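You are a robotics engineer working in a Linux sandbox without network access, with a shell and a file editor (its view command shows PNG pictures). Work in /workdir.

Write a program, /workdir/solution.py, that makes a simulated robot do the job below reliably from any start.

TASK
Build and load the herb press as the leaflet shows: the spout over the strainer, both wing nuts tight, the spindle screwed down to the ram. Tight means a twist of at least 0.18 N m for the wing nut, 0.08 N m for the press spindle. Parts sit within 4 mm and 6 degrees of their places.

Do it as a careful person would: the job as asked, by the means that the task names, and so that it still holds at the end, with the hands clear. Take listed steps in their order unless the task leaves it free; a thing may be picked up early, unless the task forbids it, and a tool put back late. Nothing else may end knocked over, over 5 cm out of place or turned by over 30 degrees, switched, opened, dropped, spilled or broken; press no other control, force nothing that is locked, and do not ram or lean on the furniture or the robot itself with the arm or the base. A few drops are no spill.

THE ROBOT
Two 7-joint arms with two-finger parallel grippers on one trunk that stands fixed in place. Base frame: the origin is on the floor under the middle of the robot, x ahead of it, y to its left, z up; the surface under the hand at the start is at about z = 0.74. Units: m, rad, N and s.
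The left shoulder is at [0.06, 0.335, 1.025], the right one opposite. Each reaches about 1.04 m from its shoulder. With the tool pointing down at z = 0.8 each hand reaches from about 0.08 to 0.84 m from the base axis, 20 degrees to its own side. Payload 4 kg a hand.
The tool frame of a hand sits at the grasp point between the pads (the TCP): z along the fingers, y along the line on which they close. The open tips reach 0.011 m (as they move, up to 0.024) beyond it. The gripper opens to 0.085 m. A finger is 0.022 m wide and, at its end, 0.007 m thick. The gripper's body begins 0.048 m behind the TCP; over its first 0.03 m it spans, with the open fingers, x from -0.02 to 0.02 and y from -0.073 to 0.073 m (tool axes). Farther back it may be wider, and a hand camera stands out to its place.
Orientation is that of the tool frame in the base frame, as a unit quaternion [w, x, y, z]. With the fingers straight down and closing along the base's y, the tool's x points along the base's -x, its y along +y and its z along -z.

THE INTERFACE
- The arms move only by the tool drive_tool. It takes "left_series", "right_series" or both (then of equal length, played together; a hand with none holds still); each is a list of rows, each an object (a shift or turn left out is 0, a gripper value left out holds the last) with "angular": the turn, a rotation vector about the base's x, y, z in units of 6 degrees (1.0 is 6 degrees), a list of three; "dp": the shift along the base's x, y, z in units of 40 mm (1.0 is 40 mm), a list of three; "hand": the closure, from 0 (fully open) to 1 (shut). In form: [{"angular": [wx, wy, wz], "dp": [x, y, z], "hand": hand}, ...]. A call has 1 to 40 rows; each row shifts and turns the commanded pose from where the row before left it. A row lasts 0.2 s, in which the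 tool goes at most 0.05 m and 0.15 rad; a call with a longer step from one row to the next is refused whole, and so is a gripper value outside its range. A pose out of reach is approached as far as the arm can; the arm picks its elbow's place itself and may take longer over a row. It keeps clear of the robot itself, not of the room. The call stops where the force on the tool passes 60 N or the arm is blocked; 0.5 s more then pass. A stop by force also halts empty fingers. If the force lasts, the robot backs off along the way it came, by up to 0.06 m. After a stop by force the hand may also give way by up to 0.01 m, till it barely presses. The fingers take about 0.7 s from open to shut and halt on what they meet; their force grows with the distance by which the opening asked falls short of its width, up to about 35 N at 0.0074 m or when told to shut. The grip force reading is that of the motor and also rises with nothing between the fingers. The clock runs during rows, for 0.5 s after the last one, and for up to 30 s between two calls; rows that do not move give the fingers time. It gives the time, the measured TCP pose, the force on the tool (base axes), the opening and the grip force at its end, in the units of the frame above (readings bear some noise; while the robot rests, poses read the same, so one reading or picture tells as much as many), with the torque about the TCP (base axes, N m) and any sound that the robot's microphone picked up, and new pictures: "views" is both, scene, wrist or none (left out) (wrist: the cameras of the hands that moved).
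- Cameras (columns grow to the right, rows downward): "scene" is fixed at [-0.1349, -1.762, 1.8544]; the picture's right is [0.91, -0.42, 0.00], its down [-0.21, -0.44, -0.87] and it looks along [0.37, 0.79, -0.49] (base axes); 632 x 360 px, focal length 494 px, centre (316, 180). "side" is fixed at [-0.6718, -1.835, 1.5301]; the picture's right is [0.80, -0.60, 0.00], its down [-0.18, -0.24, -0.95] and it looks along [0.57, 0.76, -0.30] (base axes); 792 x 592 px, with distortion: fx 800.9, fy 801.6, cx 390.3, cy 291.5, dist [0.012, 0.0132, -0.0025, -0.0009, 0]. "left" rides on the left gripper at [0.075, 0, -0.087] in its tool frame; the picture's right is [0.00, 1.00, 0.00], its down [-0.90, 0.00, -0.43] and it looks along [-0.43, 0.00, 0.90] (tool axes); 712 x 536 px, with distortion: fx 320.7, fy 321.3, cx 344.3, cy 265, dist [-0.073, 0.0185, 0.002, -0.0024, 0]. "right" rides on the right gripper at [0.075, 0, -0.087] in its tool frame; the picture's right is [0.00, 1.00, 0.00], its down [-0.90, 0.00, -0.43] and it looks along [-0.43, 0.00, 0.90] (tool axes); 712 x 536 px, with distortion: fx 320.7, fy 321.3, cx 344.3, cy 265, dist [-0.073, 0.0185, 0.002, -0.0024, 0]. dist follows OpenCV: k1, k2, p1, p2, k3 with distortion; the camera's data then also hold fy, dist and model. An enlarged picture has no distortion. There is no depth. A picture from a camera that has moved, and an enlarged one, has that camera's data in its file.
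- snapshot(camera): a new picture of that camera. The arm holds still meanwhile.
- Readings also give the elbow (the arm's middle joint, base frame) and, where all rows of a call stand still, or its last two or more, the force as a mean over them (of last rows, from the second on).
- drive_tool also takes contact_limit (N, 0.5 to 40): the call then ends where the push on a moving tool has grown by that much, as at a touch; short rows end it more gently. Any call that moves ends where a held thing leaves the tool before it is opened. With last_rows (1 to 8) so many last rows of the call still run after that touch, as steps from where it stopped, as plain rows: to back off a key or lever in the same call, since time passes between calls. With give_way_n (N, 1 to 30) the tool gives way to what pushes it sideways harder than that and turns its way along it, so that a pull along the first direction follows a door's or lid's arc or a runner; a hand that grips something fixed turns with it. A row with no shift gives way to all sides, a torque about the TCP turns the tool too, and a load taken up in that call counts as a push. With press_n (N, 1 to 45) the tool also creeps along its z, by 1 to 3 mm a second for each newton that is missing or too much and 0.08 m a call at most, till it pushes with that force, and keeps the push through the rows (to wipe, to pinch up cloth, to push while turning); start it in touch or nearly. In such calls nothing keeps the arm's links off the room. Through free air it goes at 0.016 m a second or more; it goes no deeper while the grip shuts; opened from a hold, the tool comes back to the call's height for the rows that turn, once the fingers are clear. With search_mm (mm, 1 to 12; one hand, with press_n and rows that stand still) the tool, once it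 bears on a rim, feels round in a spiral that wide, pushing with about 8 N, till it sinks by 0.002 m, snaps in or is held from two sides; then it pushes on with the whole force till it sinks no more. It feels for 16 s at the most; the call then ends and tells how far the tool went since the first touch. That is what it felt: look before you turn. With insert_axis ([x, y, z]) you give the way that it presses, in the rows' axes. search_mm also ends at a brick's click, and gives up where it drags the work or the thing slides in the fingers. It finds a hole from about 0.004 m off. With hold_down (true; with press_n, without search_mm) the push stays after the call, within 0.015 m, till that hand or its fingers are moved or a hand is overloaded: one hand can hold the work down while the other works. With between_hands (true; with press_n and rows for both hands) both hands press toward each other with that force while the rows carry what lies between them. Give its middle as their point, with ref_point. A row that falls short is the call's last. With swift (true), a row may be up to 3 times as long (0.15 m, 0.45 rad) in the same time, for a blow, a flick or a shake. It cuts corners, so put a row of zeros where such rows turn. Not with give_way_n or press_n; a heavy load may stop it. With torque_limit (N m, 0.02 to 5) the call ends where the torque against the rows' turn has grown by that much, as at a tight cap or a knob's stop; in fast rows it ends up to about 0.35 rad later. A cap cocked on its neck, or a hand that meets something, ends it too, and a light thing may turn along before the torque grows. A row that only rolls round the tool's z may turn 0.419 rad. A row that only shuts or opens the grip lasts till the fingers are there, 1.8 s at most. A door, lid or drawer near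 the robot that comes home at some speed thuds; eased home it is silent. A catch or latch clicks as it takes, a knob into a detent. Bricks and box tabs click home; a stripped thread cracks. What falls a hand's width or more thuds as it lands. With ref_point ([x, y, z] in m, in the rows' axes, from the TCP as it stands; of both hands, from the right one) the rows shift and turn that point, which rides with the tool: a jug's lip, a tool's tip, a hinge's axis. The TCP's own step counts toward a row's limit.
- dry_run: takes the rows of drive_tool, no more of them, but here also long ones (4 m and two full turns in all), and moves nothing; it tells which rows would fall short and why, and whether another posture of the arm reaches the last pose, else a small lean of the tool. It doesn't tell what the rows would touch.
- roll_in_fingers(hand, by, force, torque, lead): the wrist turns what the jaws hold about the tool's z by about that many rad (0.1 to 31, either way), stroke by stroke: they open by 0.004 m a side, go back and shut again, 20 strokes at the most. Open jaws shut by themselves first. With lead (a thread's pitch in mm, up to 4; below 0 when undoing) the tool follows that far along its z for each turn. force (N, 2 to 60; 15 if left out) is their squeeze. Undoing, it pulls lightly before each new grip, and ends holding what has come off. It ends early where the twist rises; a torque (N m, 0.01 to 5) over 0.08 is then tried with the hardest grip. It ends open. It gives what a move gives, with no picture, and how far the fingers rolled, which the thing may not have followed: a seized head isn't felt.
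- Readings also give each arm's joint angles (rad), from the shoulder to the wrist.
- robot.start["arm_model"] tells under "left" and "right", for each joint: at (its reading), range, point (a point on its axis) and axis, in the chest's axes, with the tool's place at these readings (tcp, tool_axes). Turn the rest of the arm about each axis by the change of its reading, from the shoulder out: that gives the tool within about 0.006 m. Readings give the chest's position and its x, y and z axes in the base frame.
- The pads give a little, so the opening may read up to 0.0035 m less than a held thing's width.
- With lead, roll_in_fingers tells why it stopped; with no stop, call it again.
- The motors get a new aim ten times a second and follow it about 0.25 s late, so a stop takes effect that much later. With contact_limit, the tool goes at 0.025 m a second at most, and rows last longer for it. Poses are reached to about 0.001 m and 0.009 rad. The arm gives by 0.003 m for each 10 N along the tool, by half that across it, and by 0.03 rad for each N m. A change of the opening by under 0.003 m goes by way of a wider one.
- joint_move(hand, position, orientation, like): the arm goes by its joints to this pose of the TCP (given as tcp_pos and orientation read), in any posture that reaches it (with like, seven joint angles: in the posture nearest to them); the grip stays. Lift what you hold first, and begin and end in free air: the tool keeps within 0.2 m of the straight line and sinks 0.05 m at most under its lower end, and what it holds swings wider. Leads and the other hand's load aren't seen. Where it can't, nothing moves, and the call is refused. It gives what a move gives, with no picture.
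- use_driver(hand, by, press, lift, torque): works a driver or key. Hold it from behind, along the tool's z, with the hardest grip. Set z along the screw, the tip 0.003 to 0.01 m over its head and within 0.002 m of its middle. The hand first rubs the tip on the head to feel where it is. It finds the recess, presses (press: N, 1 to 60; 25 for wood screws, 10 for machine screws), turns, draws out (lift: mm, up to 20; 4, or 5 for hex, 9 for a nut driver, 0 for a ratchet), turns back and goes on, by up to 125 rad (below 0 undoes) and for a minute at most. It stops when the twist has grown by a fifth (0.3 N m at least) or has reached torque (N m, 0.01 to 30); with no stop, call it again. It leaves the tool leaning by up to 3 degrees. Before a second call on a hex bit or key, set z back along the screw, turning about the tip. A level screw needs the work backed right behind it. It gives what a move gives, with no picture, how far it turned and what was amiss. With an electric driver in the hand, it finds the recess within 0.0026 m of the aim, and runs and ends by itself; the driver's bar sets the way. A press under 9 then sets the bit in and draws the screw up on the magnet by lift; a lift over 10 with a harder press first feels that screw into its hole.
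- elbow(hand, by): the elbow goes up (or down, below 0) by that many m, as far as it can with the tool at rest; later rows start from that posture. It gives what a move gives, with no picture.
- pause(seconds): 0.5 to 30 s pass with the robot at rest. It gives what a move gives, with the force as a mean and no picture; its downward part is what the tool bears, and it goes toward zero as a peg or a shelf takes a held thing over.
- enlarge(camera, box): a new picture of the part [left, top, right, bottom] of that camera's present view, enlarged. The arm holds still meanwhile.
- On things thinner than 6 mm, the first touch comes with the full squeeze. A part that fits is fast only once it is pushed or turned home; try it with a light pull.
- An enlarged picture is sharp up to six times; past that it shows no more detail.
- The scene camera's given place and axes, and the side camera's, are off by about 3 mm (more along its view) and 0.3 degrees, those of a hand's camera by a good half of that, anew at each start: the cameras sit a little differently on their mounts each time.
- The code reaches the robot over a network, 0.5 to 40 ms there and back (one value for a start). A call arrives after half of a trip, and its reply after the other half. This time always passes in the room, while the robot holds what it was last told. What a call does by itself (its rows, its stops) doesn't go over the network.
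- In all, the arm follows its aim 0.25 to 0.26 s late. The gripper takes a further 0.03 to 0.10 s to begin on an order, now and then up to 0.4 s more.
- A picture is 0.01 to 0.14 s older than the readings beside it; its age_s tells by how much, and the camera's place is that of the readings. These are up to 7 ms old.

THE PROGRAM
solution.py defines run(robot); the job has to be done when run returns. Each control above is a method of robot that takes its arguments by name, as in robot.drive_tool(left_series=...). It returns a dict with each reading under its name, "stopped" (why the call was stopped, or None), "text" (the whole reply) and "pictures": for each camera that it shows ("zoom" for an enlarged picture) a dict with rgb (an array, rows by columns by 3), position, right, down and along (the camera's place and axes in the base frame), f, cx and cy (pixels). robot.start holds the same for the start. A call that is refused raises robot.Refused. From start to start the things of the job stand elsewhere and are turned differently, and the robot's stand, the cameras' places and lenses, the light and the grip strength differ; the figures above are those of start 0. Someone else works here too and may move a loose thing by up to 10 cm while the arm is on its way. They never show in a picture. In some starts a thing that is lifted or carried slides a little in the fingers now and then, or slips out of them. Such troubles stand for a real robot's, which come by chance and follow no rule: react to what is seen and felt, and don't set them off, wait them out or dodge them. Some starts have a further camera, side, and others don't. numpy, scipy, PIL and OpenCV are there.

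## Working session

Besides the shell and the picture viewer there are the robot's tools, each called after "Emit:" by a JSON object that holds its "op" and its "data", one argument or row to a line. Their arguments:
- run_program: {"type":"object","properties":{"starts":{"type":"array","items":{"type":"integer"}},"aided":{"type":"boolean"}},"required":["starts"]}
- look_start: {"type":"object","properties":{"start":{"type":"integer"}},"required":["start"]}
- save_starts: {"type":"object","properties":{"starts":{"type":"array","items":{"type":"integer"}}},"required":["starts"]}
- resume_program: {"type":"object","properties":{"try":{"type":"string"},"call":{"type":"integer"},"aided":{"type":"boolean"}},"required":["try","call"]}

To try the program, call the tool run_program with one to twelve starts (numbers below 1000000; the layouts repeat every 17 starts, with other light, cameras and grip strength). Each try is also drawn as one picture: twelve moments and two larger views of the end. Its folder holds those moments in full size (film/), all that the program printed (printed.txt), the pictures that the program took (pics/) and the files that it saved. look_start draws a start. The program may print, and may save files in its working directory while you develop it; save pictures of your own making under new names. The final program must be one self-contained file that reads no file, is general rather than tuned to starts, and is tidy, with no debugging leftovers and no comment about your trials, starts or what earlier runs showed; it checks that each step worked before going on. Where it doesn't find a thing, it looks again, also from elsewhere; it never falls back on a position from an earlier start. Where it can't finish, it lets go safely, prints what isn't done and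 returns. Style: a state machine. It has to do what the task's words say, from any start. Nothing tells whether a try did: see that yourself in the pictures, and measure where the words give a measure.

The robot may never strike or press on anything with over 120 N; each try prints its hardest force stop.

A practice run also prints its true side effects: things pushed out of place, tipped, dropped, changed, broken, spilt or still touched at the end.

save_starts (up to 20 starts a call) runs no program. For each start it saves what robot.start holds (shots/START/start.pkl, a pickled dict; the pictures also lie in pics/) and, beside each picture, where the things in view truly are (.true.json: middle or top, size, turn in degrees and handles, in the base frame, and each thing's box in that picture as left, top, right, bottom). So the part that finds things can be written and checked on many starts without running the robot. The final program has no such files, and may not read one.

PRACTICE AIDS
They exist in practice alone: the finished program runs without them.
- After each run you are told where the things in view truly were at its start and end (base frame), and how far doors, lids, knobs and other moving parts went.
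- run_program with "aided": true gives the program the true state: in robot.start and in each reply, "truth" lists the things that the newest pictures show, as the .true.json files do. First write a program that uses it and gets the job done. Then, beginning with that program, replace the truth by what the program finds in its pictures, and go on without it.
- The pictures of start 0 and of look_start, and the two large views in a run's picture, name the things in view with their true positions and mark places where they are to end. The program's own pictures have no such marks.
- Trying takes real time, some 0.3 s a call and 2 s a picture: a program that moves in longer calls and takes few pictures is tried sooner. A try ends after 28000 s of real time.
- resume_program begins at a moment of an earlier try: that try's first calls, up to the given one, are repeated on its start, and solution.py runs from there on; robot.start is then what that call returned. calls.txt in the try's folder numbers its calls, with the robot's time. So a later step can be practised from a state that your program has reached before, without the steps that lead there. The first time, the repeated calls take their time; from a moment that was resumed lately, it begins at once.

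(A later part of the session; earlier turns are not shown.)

Emit:
{"op": "run_program", "data": {
  "starts": [11],
  "aided": true
}}

```text
start 11: the program ran to its end; ended at 981 s after 521 calls; force stops 0; side effects: none; picture: runs/015_start11/film.png
truly, at the start (base frame, m): press frame middle [0.567, -0.024, 0.833], turned -96.0 degrees; oil cup middle [0.396, 0.086, 0.755], turned 165.0 degrees; brass strainer middle [0.38, 0.165, 0.749], turned 131.0 degrees; drip pan middle [0.546, 0.386, 0.757], turned 19.0 degrees; drain disc middle [0.709, 0.158, 0.745], turned -60.0 degrees; herb bag middle [0.665, 0.371, 0.757], turned 3.0 degrees; stave basket middle [0.722, -0.177, 0.767], turned -7.0 degrees; press ram middle [0.507, -0.314, 0.766], turned 78.0 degrees; press beam middle [0.446, -0.407, 0.765], turned -18.0 degrees; brass collar middle [0.484, -0.174, 0.744], turned -60.0 degrees; brass collar middle [0.414, -0.147, 0.744], turned -39.0 degrees; wing nut middle [0.402, -0.05, 0.75], turned -32.0 degrees; wing nut middle [0.733, -0.338, 0.75], turned 120.0 degrees; press spindle middle [0.612, -0.324, 0.784], turned 77.0 degrees; cream parts tray middle [0.534, -0.324, 0.76], turned -90.0 degrees; teal parts tray middle [0.562, 0.329, 0.746], turned -90.0 degrees
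truly, at the end (base frame, m): press frame middle [0.567, -0.024, 0.833], turned -96.0 degrees; oil cup middle [0.512, -0.018, 0.767], turned -142.0 degrees; brass strainer middle [0.512, -0.018, 0.783], turned 81.0 degrees; drip pan middle [0.583, -0.025, 0.81], turned -96.0 degrees; drain disc middle [0.596, -0.025, 0.813], turned -66.0 degrees; herb bag middle [0.596, -0.025, 0.831], turned -3.0 degrees; stave basket middle [0.597, -0.025, 0.835], turned -28.0 degrees; press ram middle [0.597, -0.025, 0.865], turned 73.0 degrees; press beam middle [0.595, -0.027, 0.903], turned 84.0 degrees; brass collar middle [0.604, 0.052, 0.913], turned -66.0 degrees; brass collar middle [0.586, -0.107, 0.913], turned -44.0 degrees; wing nut middle [0.587, -0.107, 0.928], turned -19.0 degrees; wing nut middle [0.603, 0.053, 0.928], turned 176.0 degrees; press spindle middle [0.553, -0.268, 0.763], turned 68.0 degrees; cream parts tray middle [0.534, -0.324, 0.76], turned -90.0 degrees; teal parts tray middle [0.562, 0.329, 0.746], turned -90.0 degrees
the oil cup is in place
the strainer is in place
the drip pan is in place
the drain disc is in place
the herb bag is in place
the stave basket is in place
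the ram is in place
the beam is in place
the collar is in place
the collar is in place
the wing nut is in place
the wing nut is in place
align: the spindle sits badly in the fingers
find: the spindle is not to be seen
find: the spindle is not to be seen
find: the spindle is not to be seen
find: the spindle is not to be seen
find: the spindle is not to be seen
find: the spindle is not to be seen
find: the spindle is not to be seen
find: the spindle is not to be seen
Not done: spindle
```

```bash
cd /workdir; grep -v '^      \.' runs/015_start11/log.txt | cut -c1-200 | grep -v '^## \(REGRIP\|SCREW\|APPROACH\|GRASP\|CARRY\|ALIGN\|INSERT\|CHECK\)' | sed -n '24,400p' | grep -v '^plan\|^aim\|^carry\|^both'
```

```text
## CHOOSE  call 26 real 87 cpu 39
sight oil cup 0.576 [0.33 -0.17 -0.12]
   resting [-0.08 -0.12 0.38] 0.428   0.552 0.53
   at [0.3950 0.0862 0.7400] yaw -0.0 tilt 0 views 7 0.563
      true [0.97 -0.23 -0.00] yaw 165 tilt 0 foot 0.74 
sight oil cup 0.5 [0.20 -0.19 0.55]
   resting [0.02 -0.11 0.31] 0.0828   0.482 0.495
   at [0.3951 0.0862 0.7400] yaw -0.0 tilt 0 views 8 0.488
      true [0.91 -0.20 -0.00] yaw 165 tilt 0 foot 0.74 
frame 0.341 [0.02 -0.36 0.00] -0.0157
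      true [0.79 0.66 0.29] yaw -96 tilt 0 foot 0.74 
load (0.488 0.429) ([-0.16 0.06 -0.24] [-0.01 -0.31 0.00]) ([-1.41 0.30 0.61] [-0.74 -1.50 0.04])
      true [0.94 0.81 -0.45] yaw -142 tilt 1 foot 0.778 
load (0.567 0.561) ([0.03 0.06 -0.15] [-0.01 -0.10 0.00]) ([-0.29 0.15 0.14] [-0.26 -0.42 0.01])
      true [0.27 0.80 -0.25] yaw -142 tilt 1 foot 0.761 
lowered [0.29 0.45 0.14]
check 0.641 0.535 [-0.04 -0.24 0.46] 0.224 -105
      true [0.44 1.07 -0.41] yaw -142 tilt 0 foot 0.752 
>> the oil cup is in place
## CHOOSE oil cup call 43 real 152 cpu 44
sight strainer 0.47 [0.50 -0.36 0.02]
   resting [-0.33 0.15 -0.49] 0.778   0.536 0.539
   at [0.3797 0.1647 0.7400] yaw -0.0 tilt 0 views 4 0.468
      true [0.30 0.31 0.00] yaw 131 tilt 0 foot 0.74 
sight strainer 0.45 [-0.20 0.03 0.11]
   resting [-0.17 0.07 -0.16] 0.504   0.54 0.536
   at [0.3796 0.1647 0.7400] yaw -0.0 tilt 0 views 5 0.448
      true [0.43 0.30 0.00] yaw 131 tilt 0 foot 0.74 
frame 0.333 [-0.14 0.05 -0.00] 0.156
      true [0.93 0.61 0.29] yaw -96 tilt 0 foot 0.74 
load (0.546 0.541) ([0.23 0.22 -0.06] [-0.02 0.01 0.00]) ([0.40 0.34 -0.24] [-0.44 0.16 -0.00])
      true [0.98 -0.16 0.20] yaw 80 tilt 1 foot 0.803 
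load (0.551 0.545) ([0.08 0.05 -0.08] [-0.06 0.06 -0.00]) ([0.13 0.10 -0.17] [-0.27 0.04 0.00])
      true [0.82 -0.07 0.52] yaw 80 tilt 1 foot 0.785 
lowered [0.58 0.42 0.19]
check 0.596 0.462 [0.38 -0.03 -0.00] 0.241 -150
      true [0.27 1.24 0.05] yaw 81 tilt 0 foot 0.774 
>> the strainer is in place
## CHOOSE strainer call 61 real 192 cpu 49
sight drip pan 0.48 [-0.22 -0.09 0.43]
   resting [-0.04 0.01 0.67] 0.272 propped  0.694 0.746
   at [0.5412 0.3982 0.7457] yaw 19.5 tilt 0.272 views 5 0.368
      true [0.50 0.15 -0.62] yaw 19 tilt 1 foot 0.744 
sight drip pan 0.471 [0.27 0.03 0.19]
   resting [-0.08 0.04 0.66] 0.409 propped  0.681 0.717
   at [0.5412 0.3982 0.7457] yaw 19.3 tilt 0.409 views 6 0.353
      true [0.48 0.16 -0.56] yaw 19 tilt 1 foot 0.744 
frame 0.344 [0.18 -0.09 -0.00] -0.235
      true [0.75 0.70 0.29] yaw -96 tilt 0 foot 0.74 
load (0.69 0.752) ([0.24 0.26 -0.19] [0.03 -0.23 -0.15]) ([0.01 0.39 -0.36] [-0.22 -0.76 4.53])
      true [1.01 0.64 -0.05] yaw -96 tilt 0 foot 0.824 
load (0.729 0.777) ([0.07 0.05 -0.14] [-0.01 0.03 -0.22]) ([0.12 0.08 -0.16] [-0.12 0.08 4.62])
      true [0.31 0.90 -0.27] yaw -97 tilt 0 foot 0.805 
lowered [0.67 0.64 0.12]
check 0.766 0.488 [0.18 0.43 0.30] 0.144 0.756
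      true [0.66 0.18 -0.27] yaw -97 tilt 0 foot 0.798 
>> the drip pan is in place
## CHOOSE drip pan call 77 real 239 cpu 55
sight drain disc 0.554 [-0.41 -0.58 0.70]
   resting [0.23 0.23 -0.47] 0.356   0.562 0.521
   at [0.7077 0.1573 0.7400] yaw -0.0 tilt 0 views 11 0.536
      true [1.34 0.70 -0.60] yaw -60 tilt 0 foot 0.74 
sight drain disc 0.542 [-0.18 -0.30 0.49]
   resting [0.09 0.15 -0.21] 0.415   0.575 0.576
   at [0.7076 0.1573 0.7400] yaw -0.0 tilt 0 views 12 0.533
      true [1.37 0.74 -0.60] yaw -60 tilt 0 foot 0.74 
frame 0.367 [0.12 0.39 0.00] -0.0815
      true [0.63 0.30 0.29] yaw -96 tilt 0 foot 0.74 
load (0.415 0.243) ([0.12 0.26 -0.12] [0.00 -0.07 -0.00]) ([-1.82 0.32 2.75] [-0.65 -16.56 0.13])
      true [0.44 0.75 -0.02] yaw -66 tilt 0 foot 0.835 
load (0.371 0.204) ([0.06 0.04 -0.13] [-0.02 0.01 0.00]) ([1.60 -0.70 -1.82] [-1.16 -12.14 0.17])
      true [1.50 1.35 -0.27] yaw -66 tilt 0 foot 0.819 
lowered [-0.17 1.18 1.18]
check 0.514 0.454 [0.09 0.99 0.68] 0.358 150
      true [0.55 1.05 -0.25] yaw -66 tilt 0 foot 0.808 
>> the drain disc is in place
## CHOOSE drain disc call 93 real 279 cpu 62
sight herb bag 0.68 [1.31 -0.37 0.87]
   resting [-0.35 0.23 -0.99] 0.00108   0.594 0.593
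   at [0.6644 0.3701 0.7450] yaw 0.0 tilt 0 views 5 0.649
      true [0.61 0.92 -0.50] yaw 3 tilt 0 foot 0.745 
sight herb bag 0.66 [0.72 0.05 0.15]
   resting [-0.34 0.07 -0.61] 0   0.649 0.614
   at [0.6648 0.3701 0.7450] yaw 0.0 tilt 0 views 6 0.66
      true [0.16 0.87 -0.50] yaw 3 tilt 0 foot 0.745 
frame 0.405 [0.20 -0.01 0.00] -0.211
      true [0.43 0.32 0.29] yaw -96 tilt 0 foot 0.74 
load (0.502 0.501) ([-0.07 0.13 -0.11] [0.00 -0.00 -0.00]) ([-0.08 0.14 -0.10] [0.00 0.00 -0.00])
      true [-0.01 0.33 -0.59] yaw -3 tilt 0 foot 0.842 
load (0.604 0.637) ([0.14 0.04 -0.16] [0.00 -0.00 -0.00]) ([0.70 0.11 -1.00] [-0.00 -0.00 0.00])
      true [-0.31 0.46 -0.32] yaw -3 tilt 0 foot 0.821 
lowered [0.97 0.48 1.50]
check 0.614 0.635 [0.36 0.39 0.33] 0 -120
      true [-0.04 0.76 0.20] yaw -3 tilt 0 foot 0.819 
>> the herb bag is in place
## CHOOSE herb bag call 109 real 313 cpu 65
sight stave basket 0.311 [0.16 -1.00 -0.03]
   resting [-0.32 0.10 0.07] 0.493   0.338 0.342
   at [0.7213 -0.1772 0.7400] yaw 0.0 tilt 0 views 11 0.259
      true [0.66 0.22 -0.25] yaw -7 tilt 0 foot 0.74 
sight stave basket 0.33 [0.3613 0.2508 0.8105]
   resting [-0.19 -0.03 -0.04] 0.247   0.345 0.342
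   at [0.7215 -0.1771 0.7400] yaw 0.0 tilt 0 views 12 0.288
      true [0.45 0.09 -0.25] yaw -7 tilt 0 foot 0.74 
frame 0.447 [0.38 0.39 0.00] 0.434
      true [0.05 -0.08 0.29] yaw -96 tilt 0 foot 0.74 
load (0.34 0.308) ([0.09 0.02 -0.04] [0.03 -0.27 0.00]) ([0.04 0.00 0.53] [0.32 0.64 -0.00])
      true [0.88 0.22 0.46] yaw -28 tilt 1 foot 0.862 
load (0.364 0.354) ([0.04 -0.01 -0.11] [0.01 -0.26 -0.00]) ([1.17 -0.21 -0.92] [-0.43 -0.54 0.03])
      true [0.30 -0.16 -0.23] yaw -28 tilt 0 foot 0.846 
lowered [0.11 -0.18 1.29]
check 0.383 0.33 [-0.43 0.01 0.30] 0.329 -30.4
      true [0.21 -0.50 0.48] yaw -29 tilt 0 foot 0.808 
>> the stave basket is in place
## CHOOSE stave basket call 128 real 359 cpu 70
sight ram 0.301 [0.02 0.09 -1.69]
   resting [0.13 -0.01 0.18] 0.932   0.59 0.586
   at [0.5059 -0.3143 0.7450] yaw -0.0 tilt 0 views 5 0.296
      true [1.14 0.29 0.25] yaw 78 tilt 0 foot 0.745 
sight ram 0.283 [-0.13 -0.34 -1.18]
   resting [0.01 -0.13 -0.34] 0.291   0.594 0.593
   at [0.5060 -0.3143 0.7450] yaw -0.0 tilt 0 views 6 0.283
      true [1.01 0.25 0.25] yaw 78 tilt 0 foot 0.745 
frame 0.441 [-0.07 0.13 0.00] 0.138
      true [0.12 -0.20 0.29] yaw -96 tilt 0 foot 0.74 
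load (0.499 0.546) ([0.45 -0.08 0.05] [-0.01 -0.07 -0.00]) ([0.31 -0.17 2.43] [0.21 3.48 0.00])
      true [0.15 0.21 -0.37] yaw 73 tilt 0 foot 0.88 
load (0.588 0.608) ([0.02 -0.04 0.03] [0.02 -0.10 -0.00]) ([0.03 0.06 1.94] [-0.33 3.18 -0.02])
      true [0.28 -0.04 0.32] yaw 73 tilt 0 foot 0.865 
lowered [1.87 0.44 1.05]
check 0.552 0.301 [0.59 -0.46 0.04] 0.341 -30
      true [0.9442 0.8739 1.2418] yaw 73 tilt 0 foot 0.844 
>> the ram is in place
## CHOOSE ram call 145 real 400 cpu 74
sight beam 0.516 [0.95 -0.29 0.12]
   at [0.4460 -0.4070 0.7553] yaw 161.8 tilt 3.59 views 3 0.446
      true [0.61 0.23 -0.17] yaw -18 tilt 3 foot 0.75 
sight beam 0.603 [1.02 -0.23 0.32]
   at [0.4461 -0.4071 0.7551] yaw 161.7 tilt 2.99 views 4 0.555
      true [0.36 0.21 0.02] yaw -18 tilt 3 foot 0.75 
frame 0.414 [-0.34 0.03 0.00] -0.153
      true [0.46 -0.23 0.29] yaw -96 tilt 0 foot 0.74 
load (0.726 0.738) ([0.76 -0.21 0.00] [-0.05 -0.02 0.36]) ([0.99 -0.06 -0.08] [-0.77 -0.18 0.41])
      true [0.10 -0.06 -0.41] yaw 83 tilt 1 foot 0.943 
load (0.713 0.713) ([0.21 -0.03 -0.10] [-0.02 0.02 0.04]) ([0.24 -0.04 -0.12] [0.03 0.09 0.05])
      true [0.07 -0.79 -0.32] yaw 84 tilt 1 foot 0.928 
lowered [-0.43 -0.24 0.74]
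check 0.731 0.544 [-0.83 -0.20 0.27] 0.117 -0.051
      true [0.46 -0.01 -0.14] yaw 84 tilt 0 foot 0.893 
>> the beam is in place
## CHOOSE beam call 162 real 448 cpu 79
sight collar 0.503 [0.12 0.81 0.65]
   resting [0.04 0.01 0.19] 0.416   0.517 0.524
   at [0.4135 -0.1475 0.7400] yaw -0.0 tilt 0 views 9 0.474
      true [0.51 0.54 -0.40] yaw -39 tilt 0 foot 0.74 
sight collar 0.488 [0.23 0.72 0.46]
   resting [-0.01 0.12 0.22] 0.764   0.497 0.482
   at [0.4136 -0.1474 0.7400] yaw -0.0 tilt 0 views 10 0.452
      true [0.39 0.40 -0.40] yaw -39 tilt 0 foot 0.74 
frame 0.364 [-0.13 -0.02 -0.00] -0.00527
      true [0.59 -0.21 0.29] yaw -96 tilt 0 foot 0.74 
load (0.576 0.567) ([-0.01 -0.18 -0.04] [-0.01 0.02 -0.00]) ([-0.37 -0.27 0.39] [0.70 0.14 -0.02])
      true [0.47 -0.85 -0.44] yaw -45 tilt 1 foot 0.948 
load (0.564 0.571) ([0.05 -0.02 -0.05] [0.00 -0.06 0.00]) ([0.64 -0.06 -0.74] [0.16 1.26 0.03])
      true [0.61 -0.79 0.06] yaw -45 tilt 0 foot 0.928 
lowered [-0.14 1.12 15.42]
searched [-0.95 -0.25 -0.08]
check 0.707 0.641 [-1.32 -0.10 0.17] 0.258 30.4
      true [0.49 -0.53 -0.54] yaw -44 tilt 0 foot 0.909 
>> the collar is in place
## CHOOSE collar call 182 real 517 cpu 91
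sight collar 0.528 [0.66 0.86 2.03]
   resting [-0.07 -0.04 0.16] 0.864   0.425 0.42
   at [0.4829 -0.1740 0.7400] yaw 0.0 tilt 0 views 12 0.437
      true [1.09 -0.00 -0.40] yaw -60 tilt 0 foot 0.74 
sight collar 0.553 [0.3704 0.6187 0.7267]
   resting [-0.01 0.03 0.08] 0.401   0.59 0.576
   at [0.4831 -0.1739 0.7400] yaw 0.0 tilt 0 views 13 0.539
      true [0.94 -0.13 -0.40] yaw -60 tilt 0 foot 0.74 
frame 0.42 [-0.02 -0.04 0.00] 0.0716
      true [0.61 -0.17 0.29] yaw -96 tilt 0 foot 0.74 
load (0.575 0.432) ([-0.26 -0.20 -0.19] [-0.02 -0.00 -0.00]) ([-7.81 -0.15 5.09] [1.74 -20.18 -0.07])
      true [0.41 -0.39 -0.03] yaw -66 tilt 0 foot 0.945 
load (0.587 0.473) ([0.03 -0.02 -0.10] [-0.00 -0.01 -0.00]) ([-3.69 0.15 3.90] [0.05 -4.11 -0.01])
      true [0.56 -0.60 -0.75] yaw -66 tilt 0 foot 0.93 
lowered [0.51 -0.09 0.26]
check 0.709 0.63 [0.17 -0.16 0.14] 0.142 -14.8
      true [0.31 -0.58 -0.51] yaw -66 tilt 0 foot 0.909 
>> the collar is in place
## CHOOSE collar call 199 real 570 cpu 102
sight wing nut 0.474 [-0.77 0.71 1.40]
   resting [-0.27 0.19 1.09] 0.157   0.555 0.548
   at [0.4013 -0.0497 0.7400] yaw 147.5 tilt 0 views 7 0.503
      true [0.71 -0.31 0.50] yaw -32 tilt 0 foot 0.74 
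sight wing nut 0.467 [-0.27 0.22 1.15]
   resting [-0.25 0.17 0.91] 0.348   0.54 0.545
   at [0.4014 -0.0497 0.7400] yaw 147.4 tilt 0 views 8 0.491
      true [0.58 -0.27 0.50] yaw -32 tilt 0 foot 0.74 
frame 0.409 [-0.02 -0.08 -0.00] -0.00394
      true [0.63 -0.09 0.29] yaw -96 tilt 0 foot 0.74 
load (0.391 0.402) ([-0.45 -0.18 -0.21] [-0.05 0.01 -0.08]) ([1.11 -0.08 -2.04] [-0.62 1.60 -0.15])
      true [0.39 -0.24 1.33] yaw -21 tilt 0 foot 0.946 
load (0.392 0.402) ([-0.09 -0.02 -0.07] [-0.01 -0.07 0.00]) ([1.44 0.04 -1.52] [-0.21 2.99 -0.02])
      true [0.2582 0.2384 1.1195] yaw -21 tilt 0 foot 0.929 
## START_THREAD wing nut call 214 real 609 cpu 106
lowered [-0.13 -0.21 0.51]
sank 1.2 of 1.02
turns 1.18 F [-0.50 -0.30 -0.70] M -0.04
turns 1.67 F [0.20 -0.60 2.90] M -0.03
turns 2.17 F [1.30 0.20 2.60] M 0.01
turns 2.69 F [0.90 2.20 1.10] M -0.05
turns 3.18 F [0.60 1.40 0.40] M -0.04
turns 3.67 F [-1.40 -0.40 0.30] M -0.02
turns 4.17 F [-0.50 0.70 -3.00] M -0.03
turns 4.67 F [-2.50 -0.30 0.80] M -0.01
turns 4.94 F [0.40 -1.50 -0.50] M -0.07
## TIGHTEN wing nut call 255 real 845 cpu 107
twist 4.94 -0.07 [0.40 -1.50 -0.50]
twist 4.94 0.13 [1.00 -0.80 0.30]
twist 4.95 0.14 [1.50 -0.40 0.30]
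twist 4.96 0.17 [1.80 -0.80 0.70]
twist 4.96 0.11 [-0.20 -0.80 0.00]
twist 4.97 0.18 [0.60 -1.00 -0.70]
twist 4.97 0.15 [1.00 0.40 -0.50]
twist 4.98 0.21 [-1.90 -0.20 0.10]
twist 4.98 0.19 [-0.90 -2.30 0.40]
twist 4.99 0.12 [0.20 -1.40 0.20]
twist 4.99 0.16 [1.00 -0.10 0.30]
twist 5 0.23 [1.30 -1.00 0.10]
twist 5.01 0.16 [1.40 -1.20 0.40]
twist 5.01 0.13 [1.60 -0.70 1.00]
twist 5.02 0.1 [0.10 -1.00 0.40]
twist 5.02 0.08 [0.3000 -1.2000 1.1000]
twist 5.03 0.1 [0.30 -3.60 0.50]
twist 5.03 0.1 [-0.10 -3.50 0.00]
twist 5.04 0.04 [-0.20 -4.20 0.30]
twist 5.05 0.11 [0.50 -2.40 0.80]
twist 5.05 0.1 [0.50 -3.50 0.60]
twist 5.06 0.11 [-0.20 -0.70 0.50]
twist 5.06 0.22 [0.80 -1.00 0.70]
twist 5.07 0.22 [1.50 0.10 -0.40]
twist 5.07 0.34 [0.20 -2.50 0.50]
turns 5.08 F [-0.80 -0.20 -0.30] M -0.09
## TIGHTEN wing nut call 284 real 915 cpu 107
twist 5.08 -0.09 [-0.80 -0.20 -0.30]
twist 5.08 0.27 [-0.20 0.40 0.40]
twist 5.09 0.39 [-0.40 0.60 -0.30]
check 0.31 0.154 [-0.48 0.00 0.13] 0.185 43.5
      true [0.60 -0.54 0.40] yaw -19 tilt 0 foot 0.918 
>> the wing nut is in place
## CHOOSE wing nut call 289 real 923 cpu 107
sight wing nut 0.506 [1.02 -0.38 -1.03]
   resting [0.09 -0.03 -0.41] 0.639   0.585 0.582
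   at [0.7323 -0.3383 0.7400] yaw 119.9 tilt 0 views 5 0.508
      true [0.75 0.28 0.50] yaw 120 tilt 0 foot 0.74 
sight wing nut 0.483 [-0.28 0.51 1.11]
   resting [0.11 -0.18 -0.10] 1.06   0.579 0.581
   at [0.7323 -0.3383 0.7400] yaw 119.7 tilt 0 views 6 0.51
      true [0.72 0.30 0.50] yaw 120 tilt 0 foot 0.74 
frame 0.415 [-0.03 -0.26 0.00] -0.108
      true [0.65 0.17 0.29] yaw -96 tilt 0 foot 0.74 
load (0.355 0.311) ([-0.34 -0.13 -0.17] [-0.03 -0.02 0.26]) ([-6.41 -0.75 6.94] [2.06 -5.37 0.56])
      true [0.09 0.32 1.09] yaw 174 tilt 0 foot 0.947 
load (0.348 0.345) ([-0.03 -0.06 -0.04] [-0.01 -0.05 0.16]) ([1.52 -0.31 -1.87] [0.93 0.86 0.02])
      true [0.3776 0.0940 0.7511] yaw 174 tilt 0 foot 0.929 
## START_THREAD wing nut call 301 real 949 cpu 111
lowered [0.24 -0.12 0.34]
sank 1.3 of 1.07
turns 1.23 F [-2.70 1.00 0.50] M 0.04
turns 1.74 F [-1.80 2.20 1.60] M -0.05
turns 2.25 F [-2.00 -1.50 -1.30] M 0.05
turns 2.74 F [0.00 2.00 0.50] M -0.03
turns 3.24 F [-0.60 2.60 0.60] M 0.03
turns 3.74 F [3.20 -1.00 -0.60] M -0.02
turns 4.25 F [2.60 -1.30 -0.20] M 0.07
turns 4.74 F [0.70 1.80 0.60] M -0.05
turns 4.94 F [0.00 1.10 1.50] M -0.16
## TIGHTEN wing nut call 344 real 1189 cpu 112
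twist 4.94 -0.16 [0.00 1.10 1.50]
twist 4.95 0.09 [-0.90 -0.40 1.10]
twist 4.96 0.1 [-0.10 -1.00 1.00]
twist 4.96 0.12 [-0.50 0.60 0.90]
twist 4.97 0.12 [-0.50 1.10 1.60]
twist 4.97 0.13 [-0.80 -0.30 1.60]
twist 4.98 0.16 [0.00 0.50 1.30]
twist 4.98 0.13 [0.60 0.90 1.80]
twist 4.99 0.16 [0.10 -0.20 1.60]
twist 4.99 0.12 [-0.20 1.30 1.40]
twist 5 0.12 [-2.50 0.60 0.90]
twist 5 0.11 [-0.30 1.40 0.60]
twist 5.01 0.17 [-0.10 0.40 1.20]
twist 5.02 0.08 [2.50 0.70 1.70]
twist 5.02 0.08 [-0.50 -0.40 1.60]
twist 5.03 0.09 [0.10 -0.40 2.00]
twist 5.03 0.08 [-0.20 1.20 0.80]
twist 5.04 -0.01 [-0.40 0.30 1.10]
twist 5.04 0.02 [-1.60 -1.60 1.30]
twist 5.05 -0.01 [-0.60 -0.70 1.30]
twist 5.05 0.09 [-0.50 -0.20 0.90]
twist 5.06 0.22 [0.00 -0.20 1.60]
twist 5.07 0.23 [-0.10 0.10 1.80]
twist 5.07 0.21 [-1.40 0.20 1.70]
twist 5.08 0.16 [-0.60 0.00 -0.30]
turns 5.08 F [-0.80 0.10 -0.80] M -0.1
## TIGHTEN wing nut call 374 real 1289 cpu 112
twist 5.08 -0.1 [-0.80 0.10 -0.80]
twist 5.09 0.31 [0.40 -0.50 0.60]
twist 5.09 0.38 [0.30 -0.70 -1.20]
check 0.283 0.109 [-0.50 0.17 0.08] 0.173 58.4
      true [-0.11 0.49 0.45] yaw 176 tilt 0 foot 0.918 
>> the wing nut is in place
## CHOOSE wing nut call 379 real 1301 cpu 112
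sight spindle 0.459 [1.47 -1.02 0.77]
   resting [0.02 -0.14 -0.57] 0.0238   0.358 0.364
   at [0.6114 -0.3245 0.7450] yaw 0.0 tilt 0 views 6 0.379
      true [0.5976 0.5291 1.0001] yaw 77 tilt 0 foot 0.745 
sight spindle 0.469 [0.62 -1.07 -0.45]
   resting [0.04 -0.40 -0.53] 0.322   0.373 0.415
   at [0.6114 -0.3245 0.7450] yaw 0.0 tilt 0 views 7 0.397
      true [0.6424 0.4873 1.0001] yaw 77 tilt 0 foot 0.745 
frame 0.371 [-0.19 -0.06 -0.00] 0.0209
      true [0.84 0.23 0.29] yaw -96 tilt 0 foot 0.74 
load (0.339 0.287) ([0.13 0.13 0.04] [0.00 -0.17 0.00]) ([16.56 1.56 -7.20] [-0.87 10.22 -0.05])
      true [1.39 -0.41 0.88] yaw 115 tilt 1 foot 0.933 
load (0.328 0.419) ([0.07 0.08 0.00] [-0.01 -0.05 0.00]) ([7.89 0.61 -2.42] [-0.75 5.46 -0.06])
```

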